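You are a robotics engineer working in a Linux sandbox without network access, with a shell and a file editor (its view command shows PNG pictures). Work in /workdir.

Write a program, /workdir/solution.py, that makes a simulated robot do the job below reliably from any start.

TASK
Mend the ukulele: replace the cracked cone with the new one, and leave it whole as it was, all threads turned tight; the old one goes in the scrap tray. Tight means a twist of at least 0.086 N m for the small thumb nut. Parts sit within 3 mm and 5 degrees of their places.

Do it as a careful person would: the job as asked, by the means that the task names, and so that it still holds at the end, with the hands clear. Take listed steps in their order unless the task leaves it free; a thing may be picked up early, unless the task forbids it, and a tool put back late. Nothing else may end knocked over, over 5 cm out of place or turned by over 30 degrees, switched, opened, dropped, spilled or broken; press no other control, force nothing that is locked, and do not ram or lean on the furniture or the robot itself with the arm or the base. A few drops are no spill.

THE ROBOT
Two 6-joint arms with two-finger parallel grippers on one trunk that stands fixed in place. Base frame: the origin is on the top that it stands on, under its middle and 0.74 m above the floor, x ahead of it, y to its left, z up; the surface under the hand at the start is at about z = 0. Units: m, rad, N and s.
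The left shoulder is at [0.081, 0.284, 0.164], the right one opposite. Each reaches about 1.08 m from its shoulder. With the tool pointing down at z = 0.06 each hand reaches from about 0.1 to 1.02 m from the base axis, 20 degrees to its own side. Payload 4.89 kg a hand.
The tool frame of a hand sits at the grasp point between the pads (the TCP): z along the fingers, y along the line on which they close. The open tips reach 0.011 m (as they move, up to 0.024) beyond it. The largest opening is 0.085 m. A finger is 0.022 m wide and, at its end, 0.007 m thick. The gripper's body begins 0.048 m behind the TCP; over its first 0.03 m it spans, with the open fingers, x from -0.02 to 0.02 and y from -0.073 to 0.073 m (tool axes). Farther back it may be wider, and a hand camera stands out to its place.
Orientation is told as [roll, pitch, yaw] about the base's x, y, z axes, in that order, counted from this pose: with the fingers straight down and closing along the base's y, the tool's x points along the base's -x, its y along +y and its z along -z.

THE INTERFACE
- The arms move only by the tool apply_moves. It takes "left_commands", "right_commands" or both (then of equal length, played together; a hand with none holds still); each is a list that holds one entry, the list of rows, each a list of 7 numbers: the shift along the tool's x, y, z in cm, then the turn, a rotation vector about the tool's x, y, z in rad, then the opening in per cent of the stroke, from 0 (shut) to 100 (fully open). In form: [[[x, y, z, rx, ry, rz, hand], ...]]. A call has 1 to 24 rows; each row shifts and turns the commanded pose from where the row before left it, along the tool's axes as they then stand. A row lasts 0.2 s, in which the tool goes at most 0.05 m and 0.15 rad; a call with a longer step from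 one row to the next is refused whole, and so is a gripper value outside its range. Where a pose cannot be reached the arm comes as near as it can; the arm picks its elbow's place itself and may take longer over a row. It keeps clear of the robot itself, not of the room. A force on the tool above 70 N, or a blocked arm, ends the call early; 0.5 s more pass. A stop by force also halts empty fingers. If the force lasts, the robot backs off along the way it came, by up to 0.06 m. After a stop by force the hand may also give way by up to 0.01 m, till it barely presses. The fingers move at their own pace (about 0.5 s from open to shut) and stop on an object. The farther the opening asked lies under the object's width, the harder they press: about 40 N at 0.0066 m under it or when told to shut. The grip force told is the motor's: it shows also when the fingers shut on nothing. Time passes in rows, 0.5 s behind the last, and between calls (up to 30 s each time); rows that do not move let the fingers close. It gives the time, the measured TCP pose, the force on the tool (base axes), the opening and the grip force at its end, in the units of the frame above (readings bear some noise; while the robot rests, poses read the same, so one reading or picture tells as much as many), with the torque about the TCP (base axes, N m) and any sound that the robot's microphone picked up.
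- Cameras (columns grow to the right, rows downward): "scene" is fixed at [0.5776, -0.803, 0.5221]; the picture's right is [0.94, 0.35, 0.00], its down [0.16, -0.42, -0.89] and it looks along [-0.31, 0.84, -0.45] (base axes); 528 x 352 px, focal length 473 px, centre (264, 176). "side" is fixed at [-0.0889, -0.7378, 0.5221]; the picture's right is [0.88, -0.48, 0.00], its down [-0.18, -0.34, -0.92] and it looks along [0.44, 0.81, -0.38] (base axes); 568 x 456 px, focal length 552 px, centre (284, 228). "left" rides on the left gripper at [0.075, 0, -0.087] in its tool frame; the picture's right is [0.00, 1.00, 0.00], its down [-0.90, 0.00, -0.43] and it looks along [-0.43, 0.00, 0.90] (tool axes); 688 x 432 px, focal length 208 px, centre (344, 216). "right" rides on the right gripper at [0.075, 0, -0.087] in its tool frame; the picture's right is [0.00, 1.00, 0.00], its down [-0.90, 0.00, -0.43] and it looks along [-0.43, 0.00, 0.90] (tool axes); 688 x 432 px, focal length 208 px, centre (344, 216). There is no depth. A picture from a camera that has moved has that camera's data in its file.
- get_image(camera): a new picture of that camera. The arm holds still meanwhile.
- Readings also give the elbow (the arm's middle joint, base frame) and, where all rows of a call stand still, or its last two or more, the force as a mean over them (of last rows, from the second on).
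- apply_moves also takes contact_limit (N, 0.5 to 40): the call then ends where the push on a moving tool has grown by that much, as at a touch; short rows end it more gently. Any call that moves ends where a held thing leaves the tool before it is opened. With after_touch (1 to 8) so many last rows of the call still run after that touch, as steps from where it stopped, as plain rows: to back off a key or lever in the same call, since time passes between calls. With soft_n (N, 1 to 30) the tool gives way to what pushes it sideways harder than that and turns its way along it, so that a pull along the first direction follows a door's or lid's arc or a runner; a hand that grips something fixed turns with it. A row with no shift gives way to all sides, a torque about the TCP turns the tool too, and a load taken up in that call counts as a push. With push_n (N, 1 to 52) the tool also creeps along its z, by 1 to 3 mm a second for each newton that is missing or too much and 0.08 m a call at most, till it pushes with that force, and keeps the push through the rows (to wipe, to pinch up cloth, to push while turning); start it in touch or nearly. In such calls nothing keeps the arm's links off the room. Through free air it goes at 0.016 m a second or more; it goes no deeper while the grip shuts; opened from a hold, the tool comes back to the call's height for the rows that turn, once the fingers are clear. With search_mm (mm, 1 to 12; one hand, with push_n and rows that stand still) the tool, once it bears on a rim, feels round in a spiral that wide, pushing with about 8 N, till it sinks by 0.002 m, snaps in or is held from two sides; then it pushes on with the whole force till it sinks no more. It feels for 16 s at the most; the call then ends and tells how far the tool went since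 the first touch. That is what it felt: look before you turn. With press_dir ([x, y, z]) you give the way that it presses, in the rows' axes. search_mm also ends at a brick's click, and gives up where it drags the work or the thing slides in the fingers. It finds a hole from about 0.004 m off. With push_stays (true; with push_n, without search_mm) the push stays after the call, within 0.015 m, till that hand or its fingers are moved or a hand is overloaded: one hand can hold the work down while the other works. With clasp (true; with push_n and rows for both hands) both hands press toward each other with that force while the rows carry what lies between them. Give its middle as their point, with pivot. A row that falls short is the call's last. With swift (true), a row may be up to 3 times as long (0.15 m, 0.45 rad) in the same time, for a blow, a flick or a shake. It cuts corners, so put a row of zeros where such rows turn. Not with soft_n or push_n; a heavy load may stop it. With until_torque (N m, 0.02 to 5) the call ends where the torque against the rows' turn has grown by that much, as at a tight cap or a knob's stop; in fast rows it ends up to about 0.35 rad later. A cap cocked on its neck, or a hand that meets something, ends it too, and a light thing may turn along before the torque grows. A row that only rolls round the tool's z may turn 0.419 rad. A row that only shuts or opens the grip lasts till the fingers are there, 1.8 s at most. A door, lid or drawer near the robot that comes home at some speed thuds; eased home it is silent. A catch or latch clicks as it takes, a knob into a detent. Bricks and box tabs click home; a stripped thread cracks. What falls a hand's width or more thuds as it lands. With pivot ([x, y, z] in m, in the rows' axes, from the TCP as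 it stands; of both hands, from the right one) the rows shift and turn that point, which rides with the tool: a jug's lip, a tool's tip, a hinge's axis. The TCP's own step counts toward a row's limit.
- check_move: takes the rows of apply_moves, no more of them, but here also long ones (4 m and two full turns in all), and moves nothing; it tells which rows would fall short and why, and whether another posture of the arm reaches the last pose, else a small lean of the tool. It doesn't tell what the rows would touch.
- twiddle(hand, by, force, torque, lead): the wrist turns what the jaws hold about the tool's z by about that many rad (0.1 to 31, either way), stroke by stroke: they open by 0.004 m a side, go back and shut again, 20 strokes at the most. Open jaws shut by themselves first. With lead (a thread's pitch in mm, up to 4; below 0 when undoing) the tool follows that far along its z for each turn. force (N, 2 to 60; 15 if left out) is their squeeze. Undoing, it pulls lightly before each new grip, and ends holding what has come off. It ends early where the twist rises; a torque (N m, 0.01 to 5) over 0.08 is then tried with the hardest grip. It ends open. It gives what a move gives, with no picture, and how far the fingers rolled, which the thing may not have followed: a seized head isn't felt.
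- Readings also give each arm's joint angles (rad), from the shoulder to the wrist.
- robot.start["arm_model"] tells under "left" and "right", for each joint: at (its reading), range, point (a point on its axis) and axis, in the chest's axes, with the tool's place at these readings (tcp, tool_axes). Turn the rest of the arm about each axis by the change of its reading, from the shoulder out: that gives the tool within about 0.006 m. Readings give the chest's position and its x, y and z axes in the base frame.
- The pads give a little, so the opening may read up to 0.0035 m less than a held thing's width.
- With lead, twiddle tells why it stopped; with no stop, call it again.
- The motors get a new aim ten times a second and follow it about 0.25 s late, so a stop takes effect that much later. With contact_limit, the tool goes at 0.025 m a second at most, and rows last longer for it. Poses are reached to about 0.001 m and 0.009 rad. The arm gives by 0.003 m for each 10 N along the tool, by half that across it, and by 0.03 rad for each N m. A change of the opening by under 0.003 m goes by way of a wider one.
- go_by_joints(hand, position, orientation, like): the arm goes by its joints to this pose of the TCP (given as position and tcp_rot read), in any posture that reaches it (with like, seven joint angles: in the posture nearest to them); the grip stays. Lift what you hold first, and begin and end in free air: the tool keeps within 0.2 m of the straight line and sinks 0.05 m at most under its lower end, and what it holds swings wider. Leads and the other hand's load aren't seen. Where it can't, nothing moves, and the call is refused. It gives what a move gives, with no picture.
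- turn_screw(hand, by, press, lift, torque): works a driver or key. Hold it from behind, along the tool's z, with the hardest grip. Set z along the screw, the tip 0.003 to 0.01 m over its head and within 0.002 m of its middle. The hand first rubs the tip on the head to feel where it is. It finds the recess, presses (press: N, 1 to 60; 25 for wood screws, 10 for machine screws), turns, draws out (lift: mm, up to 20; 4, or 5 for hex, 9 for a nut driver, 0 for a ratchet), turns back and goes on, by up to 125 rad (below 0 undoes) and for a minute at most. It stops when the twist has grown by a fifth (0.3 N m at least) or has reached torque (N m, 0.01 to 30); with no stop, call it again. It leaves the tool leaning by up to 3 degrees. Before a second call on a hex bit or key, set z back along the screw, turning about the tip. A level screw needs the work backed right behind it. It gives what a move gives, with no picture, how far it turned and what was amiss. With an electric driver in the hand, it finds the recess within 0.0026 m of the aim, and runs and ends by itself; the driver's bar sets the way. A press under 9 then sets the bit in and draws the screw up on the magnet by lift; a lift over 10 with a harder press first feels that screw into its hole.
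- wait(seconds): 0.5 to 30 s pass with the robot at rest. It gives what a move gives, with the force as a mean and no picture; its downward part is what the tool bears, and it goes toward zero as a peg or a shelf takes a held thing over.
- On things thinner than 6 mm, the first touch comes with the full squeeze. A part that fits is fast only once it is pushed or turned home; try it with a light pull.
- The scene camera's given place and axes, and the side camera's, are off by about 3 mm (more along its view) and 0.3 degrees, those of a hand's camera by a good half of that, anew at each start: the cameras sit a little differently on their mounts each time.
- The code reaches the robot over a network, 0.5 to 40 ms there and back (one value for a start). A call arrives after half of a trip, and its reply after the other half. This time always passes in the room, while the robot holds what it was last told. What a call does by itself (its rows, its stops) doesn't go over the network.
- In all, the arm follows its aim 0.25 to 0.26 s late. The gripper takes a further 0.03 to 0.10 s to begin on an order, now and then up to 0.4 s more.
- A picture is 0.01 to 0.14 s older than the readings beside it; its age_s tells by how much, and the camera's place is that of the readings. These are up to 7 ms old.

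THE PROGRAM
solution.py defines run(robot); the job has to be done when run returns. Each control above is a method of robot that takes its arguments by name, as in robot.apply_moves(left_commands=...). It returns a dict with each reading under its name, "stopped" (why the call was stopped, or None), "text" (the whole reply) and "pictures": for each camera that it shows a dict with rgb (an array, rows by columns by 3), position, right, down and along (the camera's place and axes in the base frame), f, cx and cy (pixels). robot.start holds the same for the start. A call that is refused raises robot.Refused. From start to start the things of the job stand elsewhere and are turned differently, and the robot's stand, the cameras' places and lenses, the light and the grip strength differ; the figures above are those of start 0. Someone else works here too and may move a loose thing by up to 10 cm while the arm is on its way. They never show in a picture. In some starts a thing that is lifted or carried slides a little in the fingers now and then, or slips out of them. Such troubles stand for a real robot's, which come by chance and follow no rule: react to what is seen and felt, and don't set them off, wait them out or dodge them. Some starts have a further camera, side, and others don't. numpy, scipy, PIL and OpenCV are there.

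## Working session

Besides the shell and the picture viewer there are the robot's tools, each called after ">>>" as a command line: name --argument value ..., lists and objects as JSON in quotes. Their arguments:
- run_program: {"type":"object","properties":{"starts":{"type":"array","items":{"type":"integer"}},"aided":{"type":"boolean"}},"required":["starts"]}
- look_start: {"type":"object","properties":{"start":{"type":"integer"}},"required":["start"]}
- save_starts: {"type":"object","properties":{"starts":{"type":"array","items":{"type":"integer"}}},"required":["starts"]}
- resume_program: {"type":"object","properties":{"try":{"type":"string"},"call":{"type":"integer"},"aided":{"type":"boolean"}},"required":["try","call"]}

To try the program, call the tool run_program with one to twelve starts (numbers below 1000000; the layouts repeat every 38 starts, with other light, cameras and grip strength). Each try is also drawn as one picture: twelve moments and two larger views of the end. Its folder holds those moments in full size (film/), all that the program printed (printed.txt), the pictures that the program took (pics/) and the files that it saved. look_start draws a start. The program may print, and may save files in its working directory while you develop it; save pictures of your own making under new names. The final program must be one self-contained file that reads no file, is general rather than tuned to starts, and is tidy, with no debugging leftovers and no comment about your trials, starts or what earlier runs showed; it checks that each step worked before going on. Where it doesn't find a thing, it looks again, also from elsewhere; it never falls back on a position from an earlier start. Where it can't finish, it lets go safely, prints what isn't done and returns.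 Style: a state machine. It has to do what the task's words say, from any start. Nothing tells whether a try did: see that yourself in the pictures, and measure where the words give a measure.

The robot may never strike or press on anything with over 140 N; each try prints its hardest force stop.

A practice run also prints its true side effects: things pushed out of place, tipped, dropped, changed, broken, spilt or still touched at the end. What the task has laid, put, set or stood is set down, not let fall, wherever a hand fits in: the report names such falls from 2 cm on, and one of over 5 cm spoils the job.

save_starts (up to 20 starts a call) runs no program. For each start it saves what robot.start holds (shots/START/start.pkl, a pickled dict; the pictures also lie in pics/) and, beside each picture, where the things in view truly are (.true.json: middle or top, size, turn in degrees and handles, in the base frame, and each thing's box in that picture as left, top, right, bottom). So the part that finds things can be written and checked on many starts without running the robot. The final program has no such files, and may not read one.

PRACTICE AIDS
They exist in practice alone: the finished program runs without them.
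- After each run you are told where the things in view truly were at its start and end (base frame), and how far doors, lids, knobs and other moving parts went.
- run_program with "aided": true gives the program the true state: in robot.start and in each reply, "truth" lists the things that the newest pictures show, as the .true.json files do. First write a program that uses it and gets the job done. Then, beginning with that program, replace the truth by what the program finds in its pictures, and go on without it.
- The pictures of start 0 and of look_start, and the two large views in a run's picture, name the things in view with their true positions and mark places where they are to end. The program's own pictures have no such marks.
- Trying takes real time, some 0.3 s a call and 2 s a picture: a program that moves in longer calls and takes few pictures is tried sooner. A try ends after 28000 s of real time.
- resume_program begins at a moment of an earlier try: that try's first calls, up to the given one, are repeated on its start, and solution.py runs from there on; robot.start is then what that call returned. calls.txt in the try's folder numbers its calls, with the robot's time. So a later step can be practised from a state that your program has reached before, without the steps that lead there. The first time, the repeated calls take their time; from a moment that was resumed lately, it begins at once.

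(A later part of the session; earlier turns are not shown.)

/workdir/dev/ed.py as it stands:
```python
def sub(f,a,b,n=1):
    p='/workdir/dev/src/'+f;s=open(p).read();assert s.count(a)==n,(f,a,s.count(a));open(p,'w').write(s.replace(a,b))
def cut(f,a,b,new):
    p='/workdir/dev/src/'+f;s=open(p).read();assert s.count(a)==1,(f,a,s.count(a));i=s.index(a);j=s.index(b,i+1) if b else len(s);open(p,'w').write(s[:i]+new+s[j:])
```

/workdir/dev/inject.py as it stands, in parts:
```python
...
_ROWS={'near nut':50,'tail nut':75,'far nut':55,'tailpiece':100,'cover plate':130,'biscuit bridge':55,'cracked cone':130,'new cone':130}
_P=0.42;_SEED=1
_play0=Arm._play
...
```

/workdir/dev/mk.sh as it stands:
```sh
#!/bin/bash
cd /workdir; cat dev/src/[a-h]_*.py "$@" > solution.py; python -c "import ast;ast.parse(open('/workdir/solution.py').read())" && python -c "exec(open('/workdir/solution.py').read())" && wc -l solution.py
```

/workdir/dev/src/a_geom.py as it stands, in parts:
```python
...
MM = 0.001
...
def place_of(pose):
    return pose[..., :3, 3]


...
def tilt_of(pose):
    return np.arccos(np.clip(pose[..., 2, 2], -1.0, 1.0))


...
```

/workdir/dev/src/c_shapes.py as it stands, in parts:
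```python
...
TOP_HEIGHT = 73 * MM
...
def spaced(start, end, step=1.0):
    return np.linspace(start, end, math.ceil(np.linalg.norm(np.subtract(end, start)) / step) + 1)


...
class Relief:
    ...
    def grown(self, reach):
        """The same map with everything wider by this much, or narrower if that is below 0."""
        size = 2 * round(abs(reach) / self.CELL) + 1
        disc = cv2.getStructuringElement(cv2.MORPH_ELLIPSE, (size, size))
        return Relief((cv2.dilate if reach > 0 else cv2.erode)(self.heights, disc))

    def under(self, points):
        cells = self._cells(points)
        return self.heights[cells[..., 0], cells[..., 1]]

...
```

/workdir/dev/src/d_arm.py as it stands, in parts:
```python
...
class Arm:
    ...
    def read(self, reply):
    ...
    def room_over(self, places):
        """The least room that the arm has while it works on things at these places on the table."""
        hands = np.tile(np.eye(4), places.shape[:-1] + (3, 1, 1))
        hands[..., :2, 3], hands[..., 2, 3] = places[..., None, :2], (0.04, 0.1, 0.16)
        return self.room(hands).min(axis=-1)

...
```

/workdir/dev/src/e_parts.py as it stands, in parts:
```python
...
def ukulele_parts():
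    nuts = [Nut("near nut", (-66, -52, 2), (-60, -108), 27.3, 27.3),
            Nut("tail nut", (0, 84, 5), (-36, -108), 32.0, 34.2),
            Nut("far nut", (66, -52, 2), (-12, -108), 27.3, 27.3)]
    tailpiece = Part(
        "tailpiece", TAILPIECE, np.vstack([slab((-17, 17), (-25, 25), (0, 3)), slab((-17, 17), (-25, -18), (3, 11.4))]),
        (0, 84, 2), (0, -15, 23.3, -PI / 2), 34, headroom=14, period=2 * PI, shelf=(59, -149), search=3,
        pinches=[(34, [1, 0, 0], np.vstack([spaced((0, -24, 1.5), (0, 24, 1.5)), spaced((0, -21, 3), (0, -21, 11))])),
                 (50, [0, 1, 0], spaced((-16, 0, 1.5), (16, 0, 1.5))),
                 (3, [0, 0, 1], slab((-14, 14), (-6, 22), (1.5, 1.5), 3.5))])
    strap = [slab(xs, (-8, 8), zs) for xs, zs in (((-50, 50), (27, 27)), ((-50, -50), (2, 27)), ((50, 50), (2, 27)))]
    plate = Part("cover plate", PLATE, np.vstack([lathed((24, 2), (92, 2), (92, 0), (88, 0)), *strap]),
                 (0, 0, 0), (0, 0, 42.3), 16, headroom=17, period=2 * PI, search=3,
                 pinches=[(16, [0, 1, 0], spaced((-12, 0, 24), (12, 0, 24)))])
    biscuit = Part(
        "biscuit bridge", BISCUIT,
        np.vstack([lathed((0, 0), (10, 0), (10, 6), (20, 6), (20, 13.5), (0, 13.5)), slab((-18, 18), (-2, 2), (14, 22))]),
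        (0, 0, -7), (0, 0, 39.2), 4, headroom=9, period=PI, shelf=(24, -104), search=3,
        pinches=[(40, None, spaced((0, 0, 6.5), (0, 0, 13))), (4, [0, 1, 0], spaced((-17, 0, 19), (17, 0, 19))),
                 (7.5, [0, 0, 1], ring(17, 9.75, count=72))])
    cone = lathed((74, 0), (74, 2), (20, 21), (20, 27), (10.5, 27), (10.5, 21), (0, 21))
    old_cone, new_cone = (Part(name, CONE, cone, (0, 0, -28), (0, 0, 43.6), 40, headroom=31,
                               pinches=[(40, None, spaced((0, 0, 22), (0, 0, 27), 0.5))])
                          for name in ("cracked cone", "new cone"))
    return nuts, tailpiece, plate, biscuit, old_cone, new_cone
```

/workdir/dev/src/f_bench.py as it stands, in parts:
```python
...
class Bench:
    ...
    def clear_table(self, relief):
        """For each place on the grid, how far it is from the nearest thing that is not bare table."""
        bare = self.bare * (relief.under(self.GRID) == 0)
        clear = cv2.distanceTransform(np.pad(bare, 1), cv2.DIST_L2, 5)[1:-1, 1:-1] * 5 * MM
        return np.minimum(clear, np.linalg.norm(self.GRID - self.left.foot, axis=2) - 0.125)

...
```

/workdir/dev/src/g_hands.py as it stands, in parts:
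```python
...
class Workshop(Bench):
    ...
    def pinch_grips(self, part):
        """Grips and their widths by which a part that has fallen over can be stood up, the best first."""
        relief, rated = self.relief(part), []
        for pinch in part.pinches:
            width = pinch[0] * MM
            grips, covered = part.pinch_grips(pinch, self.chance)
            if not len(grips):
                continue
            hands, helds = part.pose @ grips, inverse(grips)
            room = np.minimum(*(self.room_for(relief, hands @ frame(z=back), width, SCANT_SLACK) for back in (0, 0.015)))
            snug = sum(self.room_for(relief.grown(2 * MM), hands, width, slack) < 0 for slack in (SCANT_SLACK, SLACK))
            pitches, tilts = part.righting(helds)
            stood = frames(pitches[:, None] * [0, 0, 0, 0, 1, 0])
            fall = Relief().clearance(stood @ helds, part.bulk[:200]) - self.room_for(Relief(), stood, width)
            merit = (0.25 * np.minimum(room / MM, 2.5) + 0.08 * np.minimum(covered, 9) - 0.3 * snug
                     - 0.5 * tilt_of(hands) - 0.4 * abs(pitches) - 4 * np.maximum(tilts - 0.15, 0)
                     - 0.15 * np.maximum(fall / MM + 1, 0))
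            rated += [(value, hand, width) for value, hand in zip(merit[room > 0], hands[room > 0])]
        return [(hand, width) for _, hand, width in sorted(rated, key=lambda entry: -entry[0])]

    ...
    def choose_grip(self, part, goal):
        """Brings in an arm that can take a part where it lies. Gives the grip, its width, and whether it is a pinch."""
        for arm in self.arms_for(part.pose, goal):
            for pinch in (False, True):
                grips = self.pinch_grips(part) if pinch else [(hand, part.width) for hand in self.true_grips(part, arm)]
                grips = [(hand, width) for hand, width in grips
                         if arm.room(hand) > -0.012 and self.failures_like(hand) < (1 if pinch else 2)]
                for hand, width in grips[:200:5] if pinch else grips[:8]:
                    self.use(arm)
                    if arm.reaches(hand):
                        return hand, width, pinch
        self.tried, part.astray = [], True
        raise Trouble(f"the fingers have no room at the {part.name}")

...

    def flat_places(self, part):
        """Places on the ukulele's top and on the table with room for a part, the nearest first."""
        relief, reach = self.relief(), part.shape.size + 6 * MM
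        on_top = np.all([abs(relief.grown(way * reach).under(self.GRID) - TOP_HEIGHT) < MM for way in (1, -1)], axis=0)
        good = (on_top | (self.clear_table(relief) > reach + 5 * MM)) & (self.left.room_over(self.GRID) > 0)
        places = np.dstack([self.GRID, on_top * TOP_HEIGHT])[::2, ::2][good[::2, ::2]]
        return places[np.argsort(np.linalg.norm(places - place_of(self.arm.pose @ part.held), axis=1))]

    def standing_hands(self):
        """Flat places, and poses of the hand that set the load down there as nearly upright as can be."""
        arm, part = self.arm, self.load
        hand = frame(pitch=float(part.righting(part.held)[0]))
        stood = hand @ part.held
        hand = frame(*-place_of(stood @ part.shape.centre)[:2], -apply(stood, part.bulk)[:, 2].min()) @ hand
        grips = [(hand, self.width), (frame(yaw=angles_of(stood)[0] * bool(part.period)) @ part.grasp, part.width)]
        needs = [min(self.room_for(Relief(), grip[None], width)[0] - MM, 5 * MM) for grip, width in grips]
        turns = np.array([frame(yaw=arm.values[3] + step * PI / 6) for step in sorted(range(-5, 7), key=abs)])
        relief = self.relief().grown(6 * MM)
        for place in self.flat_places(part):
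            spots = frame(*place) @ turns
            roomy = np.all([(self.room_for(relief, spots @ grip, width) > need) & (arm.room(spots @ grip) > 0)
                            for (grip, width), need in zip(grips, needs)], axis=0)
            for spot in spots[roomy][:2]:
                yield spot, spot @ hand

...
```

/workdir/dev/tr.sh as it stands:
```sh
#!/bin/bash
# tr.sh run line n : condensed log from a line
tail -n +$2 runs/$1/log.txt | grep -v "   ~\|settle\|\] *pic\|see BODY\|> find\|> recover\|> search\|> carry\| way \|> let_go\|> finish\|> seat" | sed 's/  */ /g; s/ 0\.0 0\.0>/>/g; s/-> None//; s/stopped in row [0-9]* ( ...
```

```bash
cd /workdir; cat > /tmp/e.py <<'EOF'
exec(open('/workdir/dev/ed.py').read())
sub('g_hands.py','''                for hand, width in grips[:200:5] if pinch else grips[:8]:
''','''                for hand, width in [grips[at ** 2] for at in range(40) if at ** 2 < len(grips)] if pinch else grips[:8]:
''')
sub('g_hands.py','zip(merit[room > 0], hands[room > 0])','zip(merit[room > -MM], hands[room > -MM])')
sub('e_parts.py','spaced((0, -24, 1.5), (0, 24, 1.5))','spaced((0, -24, 2), (0, 24, 2))')
sub('e_parts.py','spaced((-16, 0, 1.5), (16, 0, 1.5))','spaced((-16, 0, 2), (16, 0, 2))')
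cut('g_hands.py','    def flat_places(','    def standing_hands(','''    def flat_places(self, part, wish):
        """Places on the ukulele's top and on the table with room for a part, the nearest first.

        Those on the table come later if they have less free room round them than the wish.
        """
        relief, reach = self.relief(), part.shape.size + 6 * MM
        on_top = np.all([abs(relief.grown(way * reach).under(self.GRID) - TOP_HEIGHT) < MM for way in (1, -1)], axis=0)
        clear = np.where(on_top, 1.0, self.clear_table(relief))
        good = (clear > reach + 5 * MM) & (self.left.room_over(self.GRID) > 0)
        places = np.dstack([self.GRID, on_top * TOP_HEIGHT])[good]
        far = np.linalg.norm(places - place_of(self.arm.pose @ part.held), axis=1)
        return places[np.argsort(far + 3 * np.maximum(wish - clear[good], 0))][::3]

''')
sub('g_hands.py','self.flat_places(part):','self.flat_places(part, 0.11 if tilt_of(stood) > 0.5 else 0.0):')
EOF
python /tmp/e.py; (OMP_NUM_THREADS=1 python dev/fuzz.py 0 14 > /tmp/f1.out 2>&1 &) ; OMP_NUM_THREADS=1 python /tmp/pc.py | sed -n '7,18p'; sleep 200; cat /tmp/f1.out
```

```text
tailpiece left [348.82, -81.99, 98.3] [-88.0, 0.0, 0.0] 0.034 False held [-15.0, 0.0, -23.3] [90.0, 0.0, 0.0] 
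    -> [-162.0, -45.0, -73.0] [-118.0, 0.0, 0.0] [137.96, -78.24, 23.3] [-118.0, 0.0, 0.0] tilt 0 0.0s 0.3s
tailpiece left [248.39, -175.61, 97.05] [-146.0, 0.01, 0.0] 0.034 True held [-5.92, 0.0, -24.06] [-90.0, 0.0, 0.01] 
    -> [-162.0, -150.0, -73.0] [-176.0, 0.0, 0.0] [139.09, -170.41, 24.05] [-176.0, 0.01, 0.0] tilt 0 5.5s 0.2s
tailpiece left [306.06, -116.18, 96.69] [-7.0, -1.35, 0.0] 0.05 True held [15.24, 0.0, -22.06] [-0.0, 1.35, -0.0] 
    -> [-162.0, -100.0, -73.0] [-7.0, 0.0, 0.0] [129.36, -118.08, 21.69] [-7.0, -1.35, 0.0] tilt 0 5.9s 0.3s
near nut left [243.14, -172.98, 98.75] [42.34, -50.3, 0.0] 0.018000000000000002 True held [0.25, 0.0, -17.12] [-54.96, 34.66, 140.95] 
    -> [-57.0, -140.0, 0.0] [-107.66, 0.0, 0.0] [243.78, -179.53, 91.41] [-107.66, 51.57, 0.0] tilt 78 2.5s 0.1s
near nut left [254.38, -186.2, 101.62] [-89.27, 41.74, -3.31] 0.018000000000000002 True held [-2.82, 0.0, -29.52] [121.42, -30.19, 39.46] 
    -> [-57.0, -145.0, 0.0] [-149.27, 0.0, 0.0] [265.09, -156.03, 98.68] [-149.27, -38.96, 0.0] tilt 9 5.4s 0.1s
near nut the fingers have no room at the near nut
cover plate left [300.0, 187.88, 73.34] [0.0, 0.0, -25.0] 0.016 False held [0.0, 0.0, -42.3] [0.0, 0.0, -0.0] 
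0 0 350 1 8s The ukulele is mended. | 
1 0.08 496 7 17s The ukulele is mended. | 
2 0.03 351 1 8s The ukulele is mended. | 
3 0.0 350 1 8s The ukulele is mended. | 
4 0.3 818 34 60s Not done: fit the new cone, the biscuit bridge, th | bridge, the cover plate and the tailpiece: the new cone was not found.
5 0.3 448 26 49s Not done: take off the tailpiece, the cover plate  | , the cover plate and the biscuit bridge: the tailpiece was not found.
6 0.08 527 8 14s The ukulele is mended. | 
7 0.15 675 15 26s The ukulele is mended. | 
8 0.03 357 2 8s The ukulele is mended. | 
```

```bash
cd /workdir; sleep 100; tail -5 /tmp/f1.out | cut -c1-200; sed -i 's/_P=0.42;_SEED=1/_P=0.42;_SEED=2/' dev/inject.py; dev/mk.sh dev/hook.py dev/inject.py; du -sh runs; df -h /workdir | tail -1
```

```text
9 0.3 840 33 55s Not done: fit the new cone, the biscuit bridge, th |  cover plate and the tailpiece: the fingers missed the biscuit bridge.
10 0.3 432 22 38s Not done: take off the tailpiece, the cover plate  | the cover plate and the biscuit bridge: the cover plate was not found.
11 0.0 348 1 8s The ukulele is mended. | 
12 0.03 480 5 14s The ukulele is mended. | 
13 0.3 282 20 19s Not done: take off the thumb nuts; take off the ta |  to take off the thumb nuts: something is in the way of the left hand.
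1907 solution.py
8.0G	runs
/dev/vda        252G  9.7G   72G  12% /
```

>>> run_program --starts '[77,78,80,82,84,87,89,92,96,106,107,108]' --aided true

```text
start 77: the program ran to its end; ended at 5779 s after 3404 calls; force stops 0; side effects: none; picture: runs/021_start77/film.png
truly, at the start (base frame, m): new cone middle [0.243, 0.375, 0.014], turned -12.0 degrees; biscuit bridge middle [0.357, 0.03, 0.077], turned -90.0 degrees; cover plate middle [0.357, 0.03, 0.086], turned -90.0 degrees; tailpiece middle [0.357, 0.114, 0.081], turned -90.0 degrees; small thumb nut middle [0.357, 0.114, 0.086], turned -90.0 degrees; small thumb nut middle [0.423, -0.022, 0.083], turned -90.0 degrees; small thumb nut middle [0.291, -0.022, 0.083], turned -90.0 degrees; cracked cone middle [0.357, 0.03, 0.059], turned -90.0 degrees; scrap tray top [0.48, 0.298, 0.004], turned -112.0 degrees; leaflet middle [0.654, -0.073, 0.133], turned -94.0 degrees; resonator ukulele middle [0.357, -0.168, 0.047], turned -90.0 degrees; scrap tray middle [0.48, 0.298, 0.018], turned -112.0 degrees
truly, at the end (base frame, m): new cone middle [0.352, 0.032, 0.059], turned -13.0 degrees; biscuit bridge middle [0.352, 0.032, 0.077], turned -89.0 degrees; cover plate middle [0.353, 0.031, 0.086], turned -88.0 degrees; tailpiece middle [0.35, 0.115, 0.081], turned -88.0 degrees; small thumb nut middle [0.35, 0.116, 0.09], turned -108.0 degrees; small thumb nut middle [0.42, -0.017, 0.082], turned -136.0 degrees; small thumb nut middle [0.296, -0.076, 0.081], turned -5.0 degrees; cracked cone middle [0.48, 0.299, 0.018], turned -89.0 degrees; scrap tray top [0.48, 0.298, 0.004], turned -112.0 degrees; resonator ukulele middle [0.358, -0.165, 0.047], turned -88.0 degrees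; leaflet middle [0.654, -0.073, 0.133], turned -94.0 degrees
While trying to take off the thumb nuts: the part left the fingers (injected).
While trying to fit the new cone, the biscuit bridge, the cover plate and the tailpiece: the part left the fingers (injected).
While trying to fit the new cone, the biscuit bridge, the cover plate and the tailpiece: the part left the fingers (injected).
While trying to fit the new cone, the biscuit bridge, the cover plate and the tailpiece: the part left the fingers (injected).
While trying to fit and tighten the thumb nuts: the part left the fingers (injected).
While trying to fit and tighten the thumb nuts: the tail nut was not found.
While trying to fit and tighten the thumb nuts: the fingers missed the tail nut.
While trying to fit and tighten the thumb nuts: the tail nut was not found.
While trying to fit and tighten the thumb nuts: the tail nut was not found.
While trying to fit and tighten the thumb nuts: the tail nut was not found.
While trying to fit and tighten the thumb nuts: the fingers missed the tail nut.
While trying to fit and tighten the thumb nuts: the tail nut was not found.
While trying to fit and tighten the thumb nuts: the tail nut was not found.
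While trying to fit and tighten the thumb nuts: the tail nut was not found.
While trying to fit and tighten the thumb nuts: the fingers missed the tail nut.
While trying to fit and tighten the thumb nuts: the tail nut was not found.
While trying to fit and tighten the thumb nuts: the tail nut was not found.
While trying to fit and tighten the thumb nuts: the fingers missed the tail nut.
While trying to fit and tighten the thumb nuts: the tail nut was not found.
While trying to fit and tighten the thumb nuts: the tail nut was not found.
While trying to fit and tighten the thumb nuts: the tail nut was not found.
While trying to fit and tighten the thumb nuts: the tail nut was not found.
While trying to fit and tighten the thumb nuts: the tail nut was not found.
While trying to fit and tighten the thumb nuts: the tail nut was not found.
Not done: fit and tighten the thumb nuts; check the ukulele.

start 78: the program ran to its end; ended at 2273 s after 1039 calls; force stops 0; side effects: none; picture: runs/021_start78/film.png
truly, at the start (base frame, m): new cone middle [0.071, 0.178, 0.014], turned -166.0 degrees; biscuit bridge middle [0.307, -0.02, 0.077], turned -90.0 degrees; cover plate middle [0.307, -0.02, 0.086], turned -90.0 degrees; tailpiece middle [0.307, 0.064, 0.081], turned -90.0 degrees; small thumb nut middle [0.307, 0.064, 0.086], turned -90.0 degrees; small thumb nut middle [0.373, -0.072, 0.083], turned -90.0 degrees; small thumb nut middle [0.241, -0.072, 0.083], turned -90.0 degrees; cracked cone middle [0.307, -0.02, 0.059], turned -90.0 degrees; scrap tray top [0.377, 0.242, 0.004], turned -96.0 degrees; leaflet middle [0.587, -0.106, 0.133], turned -96.0 degrees; scrap tray middle [0.377, 0.242, 0.018], turned -96.0 degrees; resonator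 ukulele middle [0.307, -0.218, 0.047], turned -90.0 degrees
truly, at the end (base frame, m): new cone middle [0.302, -0.017, 0.059], turned -165.0 degrees; biscuit bridge middle [0.302, -0.017, 0.077], turned -89.0 degrees; cover plate middle [0.302, -0.018, 0.086], turned -89.0 degrees; tailpiece middle [0.3, 0.065, 0.081], turned -88.0 degrees; small thumb nut middle [0.3, 0.066, 0.085], turned -59.0 degrees; small thumb nut middle [0.37, -0.068, 0.082], turned -42.0 degrees; small thumb nut middle [0.238, -0.072, 0.082], turned -123.0 degrees; cracked cone middle [0.377, 0.243, 0.018], turned -89.0 degrees; scrap tray top [0.378, 0.243, 0.004], turned -96.0 degrees; resonator ukulele middle [0.308, -0.216, 0.047], turned -88.0 degrees; leaflet middle [0.587, -0.106, 0.133], turned -96.0 degrees
While trying to take off the thumb nuts: the part left the fingers (injected).
While trying to take off the thumb nuts: the part left the fingers (injected).
While trying to take off the tailpiece, the cover plate and the biscuit bridge: the part left the fingers (injected).
While trying to take off the tailpiece, the cover plate and the biscuit bridge: the part left the fingers (injected).
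While trying to put the cracked cone in the scrap tray: the part left the fingers (injected).
While trying to fit and tighten the thumb nuts: the part left the fingers (injected).
The ukulele is mended.

start 80: the program ran to its end; ended at 2124 s after 873 calls; force stops 0; side effects: none; picture: runs/021_start80/film.png
truly, at the start (base frame, m): new cone middle [0.161, 0.24, 0.014], turned -104.0 degrees; biscuit bridge middle [0.357, -0.02, 0.077], turned -90.0 degrees; cover plate middle [0.357, -0.02, 0.086], turned -90.0 degrees; tailpiece middle [0.357, 0.064, 0.081], turned -90.0 degrees; small thumb nut middle [0.357, 0.064, 0.086], turned -90.0 degrees; small thumb nut middle [0.423, -0.072, 0.083], turned -90.0 degrees; small thumb nut middle [0.291, -0.072, 0.083], turned -90.0 degrees; cracked cone middle [0.357, -0.02, 0.059], turned -90.0 degrees; scrap tray top [0.562, 0.248, 0.004], turned -71.0 degrees; leaflet middle [0.637, -0.137, 0.133], turned -89.0 degrees; scrap tray middle [0.562, 0.248, 0.018], turned -71.0 degrees; resonator ukulele middle [0.357, -0.218, 0.047], turned -90.0 degrees
truly, at the end (base frame, m): new cone middle [0.353, -0.018, 0.059], turned -103.0 degrees; biscuit bridge middle [0.352, -0.018, 0.077], turned -89.0 degrees; cover plate middle [0.352, -0.018, 0.086], turned -88.0 degrees; tailpiece middle [0.35, 0.066, 0.081], turned -88.0 degrees; small thumb nut middle [0.351, 0.066, 0.085], turned -139.0 degrees; small thumb nut middle [0.42, -0.068, 0.082], turned -127.0 degrees; small thumb nut middle [0.288, -0.071, 0.082], turned -123.0 degrees; cracked cone middle [0.561, 0.248, 0.018], turned -89.0 degrees; scrap tray top [0.562, 0.248, 0.004], turned -71.0 degrees; resonator ukulele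 middle [0.358, -0.216, 0.047], turned -89.0 degrees; leaflet middle [0.637, -0.137, 0.133], turned -89.0 degrees
While trying to put the cracked cone in the scrap tray: the part left the fingers (injected).
While trying to fit the new cone, the biscuit bridge, the cover plate and the tailpiece: the part left the fingers (injected).
While trying to fit the new cone, the biscuit bridge, the cover plate and the tailpiece: the part left the fingers (injected).
The ukulele is mended.

start 82: the program ran to its end; ended at 5608 s after 3025 calls; force stops 0; side effects: none; picture: runs/021_start82/film.png
truly, at the start (base frame, m): new cone middle [0.211, 0.258, 0.014], turned 99.0 degrees; biscuit bridge middle [0.307, -0.02, 0.077], turned -90.0 degrees; cover plate middle [0.307, -0.02, 0.086], turned -90.0 degrees; tailpiece middle [0.307, 0.064, 0.081], turned -90.0 degrees; small thumb nut middle [0.307, 0.064, 0.086], turned -90.0 degrees; small thumb nut middle [0.373, -0.072, 0.083], turned -90.0 degrees; small thumb nut middle [0.241, -0.072, 0.083], turned -90.0 degrees; cracked cone middle [0.307, -0.02, 0.059], turned -90.0 degrees; scrap tray top [0.549, 0.214, 0.004], turned -105.0 degrees; leaflet middle [0.605, -0.195, 0.133], turned -92.0 degrees; scrap tray middle [0.549, 0.214, 0.018], turned -105.0 degrees; resonator ukulele middle [0.307, -0.218, 0.047], turned -90.0 degrees
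truly, at the end (base frame, m): new cone middle [0.303, -0.017, 0.059], turned 99.0 degrees; biscuit bridge middle [0.303, -0.018, 0.077], turned -88.0 degrees; cover plate middle [0.303, -0.016, 0.086], turned -88.0 degrees; tailpiece middle [0.299, 0.067, 0.081], turned -86.0 degrees; small thumb nut middle [0.3, 0.067, 0.085], turned -41.0 degrees; small thumb nut middle [0.372, -0.066, 0.082], turned -97.0 degrees; small thumb nut middle [0.239, -0.071, 0.082], turned -140.0 degrees; cracked cone middle [0.565, 0.216, 0.018], turned -104.0 degrees; resonator ukulele middle [0.312, -0.215, 0.047], turned -88.0 degrees; leaflet middle [0.605, -0.195, 0.133], turned -92.0 degrees
While trying to take off the thumb nuts: the part left the fingers (injected).
While trying to take off the thumb nuts: the part left the fingers.
While trying to take off the tailpiece, the cover plate and the biscuit bridge: the part left the fingers (injected).
While trying to put the cracked cone in the scrap tray: the part left the fingers (injected).
While trying to put the cracked cone in the scrap tray: the fingers missed the cracked cone.
While trying to put the cracked cone in the scrap tray: the fingers missed the cracked cone.
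While trying to put the cracked cone in the scrap tray: the fingers missed the cracked cone.
While trying to put the cracked cone in the scrap tray: the fingers missed the cracked cone.
While trying to put the cracked cone in the scrap tray: the fingers missed the cracked cone.
While trying to put the cracked cone in the scrap tray: the fingers missed the cracked cone.
While trying to put the cracked cone in the scrap tray: the fingers missed the cracked cone.
While trying to put the cracked cone in the scrap tray: the fingers missed the cracked cone.
While trying to put the cracked cone in the scrap tray: the fingers missed the cracked cone.
While trying to put the cracked cone in the scrap tray: the fingers missed the cracked cone.
While trying to put the cracked cone in the scrap tray: the fingers missed the cracked cone.
While trying to put the cracked cone in the scrap tray: the fingers missed the cracked cone.
While trying to fit the new cone, the biscuit bridge, the cover plate and the tailpiece: the part left the fingers (injected).
While trying to fit and tighten the thumb nuts: the part left the fingers (injected).
While trying to fit and tighten the thumb nuts: the part left the fingers (injected).
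While trying to fit and tighten the thumb nuts: the part left the fingers.
While trying to fit and tighten the thumb nuts: the tailpiece has turned with the nut.
The ukulele is mended.

start 84: the program ran to its end; ended at 2175 s after 921 calls; force stops 0; side effects: none; picture: runs/021_start84/film.png
truly, at the start (base frame, m): new cone middle [0.192, 0.223, 0.014], turned -102.0 degrees; biscuit bridge middle [0.307, -0.02, 0.077], turned -90.0 degrees; cover plate middle [0.307, -0.02, 0.086], turned -90.0 degrees; tailpiece middle [0.307, 0.064, 0.081], turned -90.0 degrees; small thumb nut middle [0.307, 0.064, 0.086], turned -90.0 degrees; small thumb nut middle [0.373, -0.072, 0.083], turned -90.0 degrees; small thumb nut middle [0.241, -0.072, 0.083], turned -90.0 degrees; cracked cone middle [0.307, -0.02, 0.059], turned -90.0 degrees; scrap tray top [0.474, 0.27, 0.004], turned -121.0 degrees; leaflet middle [0.623, -0.171, 0.133], turned -91.0 degrees; scrap tray middle [0.474, 0.27, 0.018], turned -121.0 degrees; resonator ukulele middle [0.307, -0.218, 0.047], turned -90.0 degrees
truly, at the end (base frame, m): new cone middle [0.304, -0.018, 0.059], turned -104.0 degrees; biscuit bridge middle [0.303, -0.018, 0.077], turned -90.0 degrees; cover plate middle [0.304, -0.019, 0.086], turned -90.0 degrees; tailpiece middle [0.303, 0.066, 0.081], turned -89.0 degrees; small thumb nut middle [0.303, 0.066, 0.085], turned -29.0 degrees; small thumb nut middle [0.371, -0.069, 0.082], turned -143.0 degrees; small thumb nut middle [0.238, -0.071, 0.082], turned -129.0 degrees; cracked cone middle [0.474, 0.271, 0.018], turned -90.0 degrees; scrap tray top [0.474, 0.27, 0.004], turned -121.0 degrees; resonator ukulele middle [0.306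, -0.216, 0.047], turned -89.0 degrees; leaflet middle [0.623, -0.171, 0.133], turned -91.0 degrees
While trying to take off the thumb nuts: the part left the fingers (injected).
While trying to take off the tailpiece, the cover plate and the biscuit bridge: the part left the fingers (injected).
While trying to fit and tighten the thumb nuts: the part left the fingers (injected).
The ukulele is mended.

start 87: the program ran to its end; ended at 2752 s after 1302 calls; force stops 0; side effects: none; picture: runs/021_start87/film.png
truly, at the start (base frame, m): new cone middle [0.139, 0.224, 0.014], turned 3.0 degrees; biscuit bridge middle [0.307, -0.02, 0.077], turned -90.0 degrees; cover plate middle [0.307, -0.02, 0.086], turned -90.0 degrees; tailpiece middle [0.307, 0.064, 0.081], turned -90.0 degrees; small thumb nut middle [0.307, 0.064, 0.086], turned -90.0 degrees; small thumb nut middle [0.373, -0.072, 0.083], turned -90.0 degrees; small thumb nut middle [0.241, -0.072, 0.083], turned -90.0 degrees; cracked cone middle [0.307, -0.02, 0.059], turned -90.0 degrees; scrap tray top [0.442, 0.247, 0.004], turned -82.0 degrees; leaflet middle [0.587, -0.251, 0.133], turned -87.0 degrees; scrap tray middle [0.442, 0.247, 0.018], turned -82.0 degrees; resonator ukulele middle [0.307, -0.218, 0.047], turned -90.0 degrees
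truly, at the end (base frame, m): new cone middle [0.304, -0.022, 0.059], turned 12.0 degrees; biscuit bridge middle [0.304, -0.022, 0.077], turned -89.0 degrees; cover plate middle [0.305, -0.022, 0.086], turned -89.0 degrees; tailpiece middle [0.303, 0.061, 0.081], turned -91.0 degrees; small thumb nut middle [0.303, 0.062, 0.085], turned -78.0 degrees; small thumb nut middle [0.372, -0.073, 0.082], turned -131.0 degrees; small thumb nut middle [0.239, -0.075, 0.082], turned -120.0 degrees; cracked cone middle [0.441, 0.247, 0.018], turned -79.0 degrees; scrap tray top [0.442, 0.247, 0.004], turned -82.0 degrees; resonator ukulele middle [0.308, -0.22, 0.047], turned -89.0 degrees
While trying to take off the thumb nuts: the part left the fingers (injected).
While trying to take off the tailpiece, the cover plate and the biscuit bridge: the part left the fingers (injected).
While trying to take off the tailpiece, the cover plate and the biscuit bridge: the part left the fingers (injected).
While trying to put the cracked cone in the scrap tray: the part left the fingers (injected).
While trying to put the cracked cone in the scrap tray: the fingers missed the cracked cone.
While trying to put the cracked cone in the scrap tray: the part left the fingers.
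While trying to put the cracked cone in the scrap tray: the part left the fingers.
While trying to put the cracked cone in the scrap tray: the fingers missed the cracked cone.
While trying to put the cracked cone in the scrap tray: the fingers missed the cracked cone.
While trying to fit the new cone, the biscuit bridge, the cover plate and the tailpiece: the part left the fingers (injected).
While trying to fit the new cone, the biscuit bridge, the cover plate and the tailpiece: something is in the way of the left hand.
While trying to fit the new cone, the biscuit bridge, the cover plate and the tailpiece: the part left the fingers (injected).
The ukulele is mended.

start 89: the program ran to its end; ended at 4714 s after 2662 calls; force stops 0; side effects: none; picture: runs/021_start89/film.png
truly, at the start (base frame, m): new cone middle [0.084, 0.224, 0.014], turned -80.0 degrees; biscuit bridge middle [0.307, -0.02, 0.077], turned -90.0 degrees; cover plate middle [0.307, -0.02, 0.086], turned -90.0 degrees; tailpiece middle [0.307, 0.064, 0.081], turned -90.0 degrees; small thumb nut middle [0.307, 0.064, 0.086], turned -90.0 degrees; small thumb nut middle [0.373, -0.072, 0.083], turned -90.0 degrees; small thumb nut middle [0.241, -0.072, 0.083], turned -90.0 degrees; cracked cone middle [0.307, -0.02, 0.059], turned -90.0 degrees; scrap tray top [0.441, 0.276, 0.004], turned -76.0 degrees; leaflet middle [0.564, -0.103, 0.133], turned -95.0 degrees; resonator ukulele middle [0.307, -0.218, 0.047], turned -90.0 degrees; scrap tray middle [0.441, 0.276, 0.018], turned -76.0 degrees
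truly, at the end (base frame, m): new cone middle [0.084, 0.224, 0.014], turned -80.0 degrees; biscuit bridge middle [0.33, -0.123, 0.084], turned -90.0 degrees; cover plate middle [0.645, 0.27, 0.013], turned -90.0 degrees; tailpiece middle [0.365, -0.168, 0.079], turned -89.0 degrees; small thumb nut middle [0.27, -0.127, 0.081], turned -29.0 degrees; small thumb nut middle [0.293, -0.127, 0.081], turned -74.0 degrees; small thumb nut middle [0.247, -0.128, 0.081], turned -85.0 degrees; cracked cone middle [0.403, 0.09, 0.057], turned -80.0 degrees; scrap tray top [0.441, 0.276, 0.004], turned -76.0 degrees; resonator ukulele middle [0.307, -0.217, 0.047], turned -89.0 degrees; leaflet middle [0.564, -0.103, 0.133], turned -95.0 degrees
While trying to take off the thumb nuts: the part left the fingers (injected).
While trying to take off the thumb nuts: the left arm has met something.
While trying to take off the thumb nuts: the fingers missed the tail nut.
While trying to put the cracked cone in the scrap tray: the part left the fingers (injected).
While trying to put the cracked cone in the scrap tray: the fingers missed the cracked cone.
While trying to put the cracked cone in the scrap tray: the fingers missed the cracked cone.
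While trying to put the cracked cone in the scrap tray: the fingers missed the cracked cone.
While trying to put the cracked cone in the scrap tray: the fingers missed the cracked cone.
While trying to put the cracked cone in the scrap tray: the fingers missed the cracked cone.
While trying to put the cracked cone in the scrap tray: the fingers missed the cracked cone.
While trying to put the cracked cone in the scrap tray: the fingers missed the cracked cone.
While trying to put the cracked cone in the scrap tray: the fingers missed the cracked cone.
While trying to put the cracked cone in the scrap tray: the fingers missed the cracked cone.
While trying to put the cracked cone in the scrap tray: the fingers missed the cracked cone.
While trying to put the cracked cone in the scrap tray: the fingers missed the cracked cone.
While trying to put the cracked cone in the scrap tray: the fingers missed the cracked cone.
While trying to put the cracked cone in the scrap tray: the fingers missed the cracked cone.
While trying to put the cracked cone in the scrap tray: the fingers missed the cracked cone.
While trying to put the cracked cone in the scrap tray: the fingers missed the cracked cone.
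While trying to put the cracked cone in the scrap tray: the fingers missed the cracked cone.
While trying to put the cracked cone in the scrap tray: the fingers missed the cracked cone.
While trying to put the cracked cone in the scrap tray: the fingers missed the cracked cone.
Not done: put the cracked cone in the scrap tray; fit the new cone, the biscuit bridge, the cover plate and the tailpiece; fit and tighten the thumb nuts; check the ukulele.

start 92: the program ran to its end; ended at 2395 s after 1069 calls; force stops 0; side effects: none; picture: runs/021_start92/film.png
truly, at the start (base frame, m): new cone middle [0.112, 0.196, 0.014], turned -8.0 degrees; biscuit bridge middle [0.307, -0.02, 0.077], turned -90.0 degrees; cover plate middle [0.307, -0.02, 0.086], turned -90.0 degrees; tailpiece middle [0.307, 0.064, 0.081], turned -90.0 degrees; small thumb nut middle [0.307, 0.064, 0.086], turned -90.0 degrees; small thumb nut middle [0.373, -0.072, 0.083], turned -90.0 degrees; small thumb nut middle [0.241, -0.072, 0.083], turned -90.0 degrees; cracked cone middle [0.307, -0.02, 0.059], turned -90.0 degrees; scrap tray top [0.457, 0.257, 0.004], turned -73.0 degrees; leaflet middle [0.564, -0.206, 0.133], turned -93.0 degrees; scrap tray middle [0.457, 0.257, 0.018], turned -73.0 degrees; resonator ukulele middle [0.307, -0.218, 0.047], turned -90.0 degrees
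truly, at the end (base frame, m): new cone middle [0.302, -0.018, 0.059], turned -8.0 degrees; biscuit bridge middle [0.303, -0.018, 0.077], turned -90.0 degrees; cover plate middle [0.303, -0.018, 0.086], turned -89.0 degrees; tailpiece middle [0.302, 0.066, 0.081], turned -88.0 degrees; small thumb nut middle [0.301, 0.066, 0.085], turned 64.0 degrees; small thumb nut middle [0.37, -0.068, 0.082], turned 46.0 degrees; small thumb nut middle [0.238, -0.071, 0.082], turned -126.0 degrees; cracked cone middle [0.456, 0.26, 0.018], turned -89.0 degrees; scrap tray top [0.457, 0.257, 0.004], turned -73.0 degrees; resonator ukulele middle [0.307, -0.216, 0.047], turned -89.0 degrees; leaflet middle [0.564, -0.206, 0.133], turned -93.0 degrees
While trying to take off the thumb nuts: the part left the fingers (injected).
While trying to put the cracked cone in the scrap tray: the part left the fingers (injected).
While trying to put the cracked cone in the scrap tray: the part left the fingers.
While trying to fit the new cone, the biscuit bridge, the cover plate and the tailpiece: the part left the fingers (injected).
While trying to fit the new cone, the biscuit bridge, the cover plate and the tailpiece: the part left the fingers (injected).
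While trying to fit the new cone, the biscuit bridge, the cover plate and the tailpiece: the fingers missed the cover plate.
While trying to fit the new cone, the biscuit bridge, the cover plate and the tailpiece: the part left the fingers (injected).
The ukulele is mended.

start 96: the program ran to its end; ended at 2538 s after 1372 calls; force stops 0; side effects: none; picture: runs/021_start96/film.png
truly, at the start (base frame, m): new cone middle [0.172, 0.253, 0.014], turned 157.0 degrees; biscuit bridge middle [0.307, -0.02, 0.077], turned -90.0 degrees; cover plate middle [0.307, -0.02, 0.086], turned -90.0 degrees; tailpiece middle [0.307, 0.064, 0.081], turned -90.0 degrees; small thumb nut middle [0.307, 0.064, 0.086], turned -90.0 degrees; small thumb nut middle [0.373, -0.072, 0.083], turned -90.0 degrees; small thumb nut middle [0.241, -0.072, 0.083], turned -90.0 degrees; cracked cone middle [0.307, -0.02, 0.059], turned -90.0 degrees; scrap tray top [0.514, 0.232, 0.004], turned -66.0 degrees; leaflet middle [0.565, -0.143, 0.133], turned -93.0 degrees; scrap tray middle [0.514, 0.232, 0.018], turned -66.0 degrees; resonator ukulele middle [0.307, -0.218, 0.047], turned -90.0 degrees
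truly, at the end (base frame, m): new cone middle [0.172, 0.253, 0.014], turned 157.0 degrees; biscuit bridge middle [0.329, -0.129, 0.084], turned -91.0 degrees; cover plate middle [0.325, 0.38, 0.013], turned -89.0 degrees; tailpiece middle [0.364, -0.174, 0.079], turned -90.0 degrees; small thumb nut middle [0.271, -0.133, 0.081], turned -86.0 degrees; small thumb nut middle [0.296, -0.133, 0.081], turned -86.0 degrees; small thumb nut middle [0.248, -0.133, 0.081], turned -84.0 degrees; cracked cone middle [0.312, -0.025, 0.077], turned -83.0 degrees; scrap tray top [0.514, 0.232, 0.004], turned -66.0 degrees; resonator ukulele middle [0.307, -0.224, 0.047], turned -90.0 degrees; leaflet middle [0.565, -0.143, 0.133], turned -93.0 degrees
While trying to take off the tailpiece, the cover plate and the biscuit bridge: the part left the fingers (injected).
While trying to put the cracked cone in the scrap tray: the part left the fingers (injected).
While trying to put the cracked cone in the scrap tray: the fingers missed the cracked cone.
While trying to put the cracked cone in the scrap tray: the fingers missed the cracked cone.
While trying to put the cracked cone in the scrap tray: the fingers missed the cracked cone.
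While trying to put the cracked cone in the scrap tray: the fingers missed the cracked cone.
While trying to put the cracked cone in the scrap tray: the part left the fingers.
While trying to put the cracked cone in the scrap tray: the fingers missed the cracked cone.
While trying to put the cracked cone in the scrap tray: the fingers missed the cracked cone.
While trying to put the cracked cone in the scrap tray: the fingers missed the cracked cone.
While trying to put the cracked cone in the scrap tray: the fingers missed the cracked cone.
While trying to put the cracked cone in the scrap tray: the fingers missed the cracked cone.
While trying to put the cracked cone in the scrap tray: the cracked cone is not where it was seen.
While trying to put the cracked cone in the scrap tray: the fingers missed the cracked cone.
While trying to put the cracked cone in the scrap tray: the fingers missed the cracked cone.
While trying to put the cracked cone in the scrap tray: the fingers missed the cracked cone.
While trying to put the cracked cone in the scrap tray: the fingers missed the cracked cone.
While trying to put the cracked cone in the scrap tray: the fingers missed the cracked cone.
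While trying to put the cracked cone in the scrap tray: the fingers missed the cracked cone.
While trying to put the cracked cone in the scrap tray: the part left the fingers.
Not done: put the cracked cone in the scrap tray; fit the new cone, the biscuit bridge, the cover plate and the tailpiece; fit and tighten the thumb nuts; check the ukulele.

start 106: the program ran to its end; ended at 2174 s after 904 calls; force stops 0; side effects: none; picture: runs/021_start106/film.png
truly, at the start (base frame, m): new cone middle [0.104, 0.23, 0.014], turned 105.0 degrees; biscuit bridge middle [0.307, -0.02, 0.077], turned -90.0 degrees; cover plate middle [0.307, -0.02, 0.086], turned -90.0 degrees; tailpiece middle [0.307, 0.064, 0.081], turned -90.0 degrees; small thumb nut middle [0.307, 0.064, 0.086], turned -90.0 degrees; small thumb nut middle [0.373, -0.072, 0.083], turned -90.0 degrees; small thumb nut middle [0.241, -0.072, 0.083], turned -90.0 degrees; cracked cone middle [0.307, -0.02, 0.059], turned -90.0 degrees; scrap tray top [0.478, 0.221, 0.004], turned -105.0 degrees; leaflet middle [0.598, -0.198, 0.133], turned -88.0 degrees; scrap tray middle [0.478, 0.221, 0.018], turned -105.0 degrees; resonator ukulele middle [0.307, -0.218, 0.047], turned -90.0 degrees
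truly, at the end (base frame, m): new cone middle [0.303, -0.017, 0.059], turned 105.0 degrees; biscuit bridge middle [0.303, -0.018, 0.077], turned -89.0 degrees; cover plate middle [0.304, -0.017, 0.086], turned -89.0 degrees; tailpiece middle [0.303, 0.066, 0.081], turned -89.0 degrees; small thumb nut middle [0.303, 0.067, 0.085], turned -136.0 degrees; small thumb nut middle [0.371, -0.068, 0.082], turned -131.0 degrees; small thumb nut middle [0.239, -0.07, 0.082], turned -138.0 degrees; cracked cone middle [0.477, 0.222, 0.018], turned -89.0 degrees; scrap tray top [0.478, 0.221, 0.004], turned -105.0 degrees; resonator ukulele middle [0.307, -0.215, 0.047], turned -89.0 degrees; leaflet middle [0.598, -0.198, 0.133], turned -88.0 degrees
While trying to take off the tailpiece, the cover plate and the biscuit bridge: the part left the fingers (injected).
While trying to fit the new cone, the biscuit bridge, the cover plate and the tailpiece: the part left the fingers (injected).
While trying to fit the new cone, the biscuit bridge, the cover plate and the tailpiece: the part left the fingers (injected).
While trying to fit the new cone, the biscuit bridge, the cover plate and the tailpiece: the fingers missed the tailpiece.
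The ukulele is mended.

start 107: the program ran to its end; ended at 2446 s after 1079 calls; force stops 0; side effects: none; picture: runs/021_start107/film.png
truly, at the start (base frame, m): new cone middle [0.3, 0.211, 0.014], turned -6.0 degrees; biscuit bridge middle [0.307, -0.02, 0.077], turned -90.0 degrees; cover plate middle [0.307, -0.02, 0.086], turned -90.0 degrees; tailpiece middle [0.307, 0.064, 0.081], turned -90.0 degrees; small thumb nut middle [0.307, 0.064, 0.086], turned -90.0 degrees; small thumb nut middle [0.373, -0.072, 0.083], turned -90.0 degrees; small thumb nut middle [0.241, -0.072, 0.083], turned -90.0 degrees; cracked cone middle [0.307, -0.02, 0.059], turned -90.0 degrees; scrap tray top [0.555, 0.122, 0.004], turned -99.0 degrees; leaflet middle [0.617, -0.217, 0.133], turned -85.0 degrees; scrap tray middle [0.555, 0.122, 0.018], turned -99.0 degrees; resonator ukulele middle [0.307, -0.218, 0.047], turned -90.0 degrees
truly, at the end (base frame, m): new cone middle [0.303, -0.018, 0.059], turned -7.0 degrees; biscuit bridge middle [0.303, -0.017, 0.077], turned -89.0 degrees; cover plate middle [0.303, -0.018, 0.086], turned -89.0 degrees; tailpiece middle [0.301, 0.066, 0.081], turned -89.0 degrees; small thumb nut middle [0.301, 0.066, 0.085], turned 166.0 degrees; small thumb nut middle [0.37, -0.068, 0.082], turned 102.0 degrees; small thumb nut middle [0.238, -0.071, 0.082], turned -138.0 degrees; cracked cone middle [0.548, 0.124, 0.018], turned -92.0 degrees; scrap tray top [0.555, 0.122, 0.004], turned -99.0 degrees; resonator ukulele middle [0.307, -0.215, 0.047], turned -89.0 degrees
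While trying to take off the thumb nuts: the part left the fingers (injected).
While trying to take off the tailpiece, the cover plate and the biscuit bridge: the part left the fingers (injected).
While trying to put the cracked cone in the scrap tray: the part left the fingers (injected).
While trying to fit the new cone, the biscuit bridge, the cover plate and the tailpiece: the part left the fingers (injected).
While trying to fit the new cone, the biscuit bridge, the cover plate and the tailpiece: the part left the fingers (injected).
While trying to fit and tighten the thumb nuts: the part left the fingers (injected).
The ukulele is mended.

start 108: the program ran to its end; ended at 2222 s after 961 calls; force stops 0; side effects: none; picture: runs/021_start108/film.png
truly, at the start (base frame, m): new cone middle [0.173, 0.223, 0.014], turned -90.0 degrees; biscuit bridge middle [0.307, -0.02, 0.077], turned -90.0 degrees; cover plate middle [0.307, -0.02, 0.086], turned -90.0 degrees; tailpiece middle [0.307, 0.064, 0.081], turned -90.0 degrees; small thumb nut middle [0.307, 0.064, 0.086], turned -90.0 degrees; small thumb nut middle [0.373, -0.072, 0.083], turned -90.0 degrees; small thumb nut middle [0.241, -0.072, 0.083], turned -90.0 degrees; cracked cone middle [0.307, -0.02, 0.059], turned -90.0 degrees; scrap tray top [0.43, 0.286, 0.004], turned -81.0 degrees; leaflet middle [0.586, -0.14, 0.133], turned -95.0 degrees; scrap tray middle [0.43, 0.286, 0.018], turned -81.0 degrees; resonator ukulele middle [0.307, -0.218, 0.047], turned -90.0 degrees
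truly, at the end (base frame, m): new cone middle [0.303, -0.017, 0.059], turned -89.0 degrees; biscuit bridge middle [0.302, -0.018, 0.077], turned -89.0 degrees; cover plate middle [0.302, -0.018, 0.086], turned -89.0 degrees; tailpiece middle [0.301, 0.066, 0.081], turned -89.0 degrees; small thumb nut middle [0.301, 0.066, 0.085], turned -130.0 degrees; small thumb nut middle [0.37, -0.068, 0.082], turned -135.0 degrees; small thumb nut middle [0.238, -0.071, 0.082], turned -141.0 degrees; cracked cone middle [0.43, 0.287, 0.018], turned -89.0 degrees; scrap tray top [0.43, 0.286, 0.004], turned -81.0 degrees; resonator ukulele middle [0.307, -0.216, 0.047], turned -89.0 degrees; leaflet middle [0.586, -0.14, 0.133], turned -95.0 degrees
While trying to take off the tailpiece, the cover plate and the biscuit bridge: the part left the fingers (injected).
While trying to take off the tailpiece, the cover plate and the biscuit bridge: the biscuit bridge is not where it was seen.
While trying to put the cracked cone in the scrap tray: the part left the fingers (injected).
While trying to fit the new cone, the biscuit bridge, the cover plate and the tailpiece: the part left the fingers (injected).
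While trying to fit the new cone, the biscuit bridge, the cover plate and the tailpiece: the part left the fingers (injected).
While trying to fit the new cone, the biscuit bridge, the cover plate and the tailpiece: the part left the fingers.
While trying to fit the new cone, the biscuit bridge, the cover plate and the tailpiece: the part left the fingers (injected).
While trying to fit the new cone, the biscuit bridge, the cover plate and the tailpiece: the part left the fingers.
The ukulele is mended.
```

```bash
cd /workdir; for s in 89 96 82 87; do echo == $s; n=$(grep -n "INJECT ('cracked" runs/021_start$s/log.txt | tail -1 | cut -d: -f1); dev/tr.sh 021_start$s $n 400 170| grep "INJECT\|resolve\|choose_grip\|shut\|STOP\|feel_to.*True" | sed 's/cracked cone//; s/(. . . .) \[[^]]*\]//; s/ F\[.*\]//' | head -10; done
```

```text
== 89
[1295 c525] INJECT ('', False) <382.7 65.9 95.0|0 0.1 0.0>
[1348 c553] resolve   -> (<307.0 -19.7 63.0|3 -3.9 -8.6> 0.5713) TRUE(403 90 f-19 y10 t39)
[1379 c566] resolve   -> (<398.5 85.7 60.2|4 28.8 -35.2> 0.4376) TRUE(403 90 f-19 y10 t39)
[1436 c593] resolve   -> (<305.7 -20.2 45.0|1> 0.5263) TRUE(403 90 f-19 y10 t39)
[1468 c608] resolve   -> (<307.4 -19.5 60.8|7 -8.3 -4.4> 0.5417) TRUE(403 90 f-19 y10 t39)
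[1499 c622] resolve   -> (<304.0 -19.5 49.1|1> 0.5125) TRUE(403 90 f-19 y10 t39)
[1499 c622] choose_grip  <441.3 278.0 4.0|14> -> (<303.7 -13.4 106.0|0 -4.4 -8.4> 0.0400 False) 
[1518 c628] shut  <303.5 -13.0 105.8|0 -4.2 -8.5> gap0.1
[1571 c657] resolve   -> (<305.3 -19.0 74.3|6> 0.5850) TRUE(403 90 f-19 y10 t39)
[1627 c686] resolve   -> (<307.5 -19.2 61.8|-5 -8.9 -3.0> 0.5414) TRUE(403 90 f-19 y10 t39)
== 96
[917 c332] INJECT ('', False) <323.7 -16.4 92.3|-0 -0.1 0.0>
[969 c360] resolve   -> (<317.5 -17.0 73.4|-0 -6.3 3.3> 0.6339) TRUE(312 -18 f15 y3 t42)
[969 c360] choose_grip  <514.8 233.9 4.0|25> -> (<312.7 -19.4 116.7|0 -6.3 3.3> 0.0400 False) 
[990 c368] shut  <312.7 -19.6 123.0|0 -6.5 3.1> gap0.2
[1044 c397] resolve   -> (<315.4 -17.7 67.2|3 -16.5 1.3> 0.6643) TRUE(310 -17 f15 y5 t37)
[1044 c397] choose_grip  <514.8 233.9 4.0|25> -> (<303.1 -19.2 109.0|-0 -16.5 2.0> 0.0400 False) 
[1069 c412] shut  <302.9 -18.2 111.2|-0 -16.4 2.0> gap36.4
[1123 c441] resolve   -> (<315.9 -15.9 67.8|11 -14.7 -5.4> 0.6938) TRUE(311 -16 f13 y8 t37)
[1123 c441] choose_grip  <514.8 233.9 4.0|25> -> (<304.3 -13.9 109.8|-0 -15.4 -2.5> 0.0400 False) 
[1144 c447] shut  <303.2 -11.2 118.8|-1 -15.8 -2.1> gap7.1
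== 82
[1033 c409] INJECT ('', False) <385.9 65.7 95.1|0 0.0 -0.0>
[1085 c437] resolve   -> (<392.3 67.7 50.5|-2 16.2 -21.9> 0.4787) TRUE(404 81 f-20 y10 t40)
[1150 c476] resolve   -> (<219.8 261.7 -0.8|0 12.9 -7.2> 0.4722) TRUE(404 81 f-20 y10 t40)
[1196 c496] resolve   -> (<303.9 -18.8 74.0|1> 0.5968) TRUE(404 81 f-20 y10 t40)
[1265 c530] resolve   -> (<215.7 265.5 0.2|1 8.1 -12.2> 0.4587) TRUE(404 81 f-20 y10 t40)
[1311 c550] resolve   -> (<395.0 70.4 62.6|9 34.4 -22.7> 0.5432) TRUE(404 81 f-20 y10 t40)
[1342 c564] resolve   -> (<277.3 -42.9 79.5|7> 0.3876) TRUE(404 81 f-20 y10 t40)
[1342 c564] choose_grip  <550.9 214.8 4.0|75> -> (<303.9 -18.8 117.6|0> 0.0400 False) 
[1364 c575] shut  <302.6 -18.6 117.0|0 0.3 -0.1> gap0.0
[1415 c603] resolve   -> (<304.4 -19.1 73.1|-2> 0.5810) TRUE(404 81 f-20 y10 t40)
== 87
[1010 c369] INJECT ('', False) <317.1 -13.6 94.8|0 0.1 0.0>
[1062 c397] resolve   -> (<312.9 -16.3 72.5|2 -9.0 -9.9> 0.6943) TRUE(312 -15 f13 y4 t34)
[1062 c397] choose_grip  <443.3 248.0 4.0|8> -> (<306.0 -8.9 114.9|0 -9.3 -9.7> 0.0400 False) 
[1083 c404] shut  <306.0 -7.8 118.4|0 -9.5 -9.3> gap0.2
[1138 c433] resolve   -> (<318.0 -18.9 69.4|-5 -16.1 1.1> 0.7636) TRUE(313 -22 f23 y5 t26)
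[1138 c433] choose_grip  <443.3 248.0 4.0|8> -> (<305.9 -18.8 111.3|0 -16.1 -0.2> 0.0400 False) 
[1160 c441] STOP the held thing left the tool
[1160 c441] !! TROUBLE shut the part left the fingers
[1213 c470] resolve   -> (<314.6 -21.0 68.3|-1 -8.9 -5.3> 0.7662) TRUE(311 -23 f23 y9 t25)
[1213 c470] choose_grip  <443.3 248.0 4.0|8> -> (<308.0 -16.9 111.2|0 -8.8 -5.4> 0.0400 False) 
```

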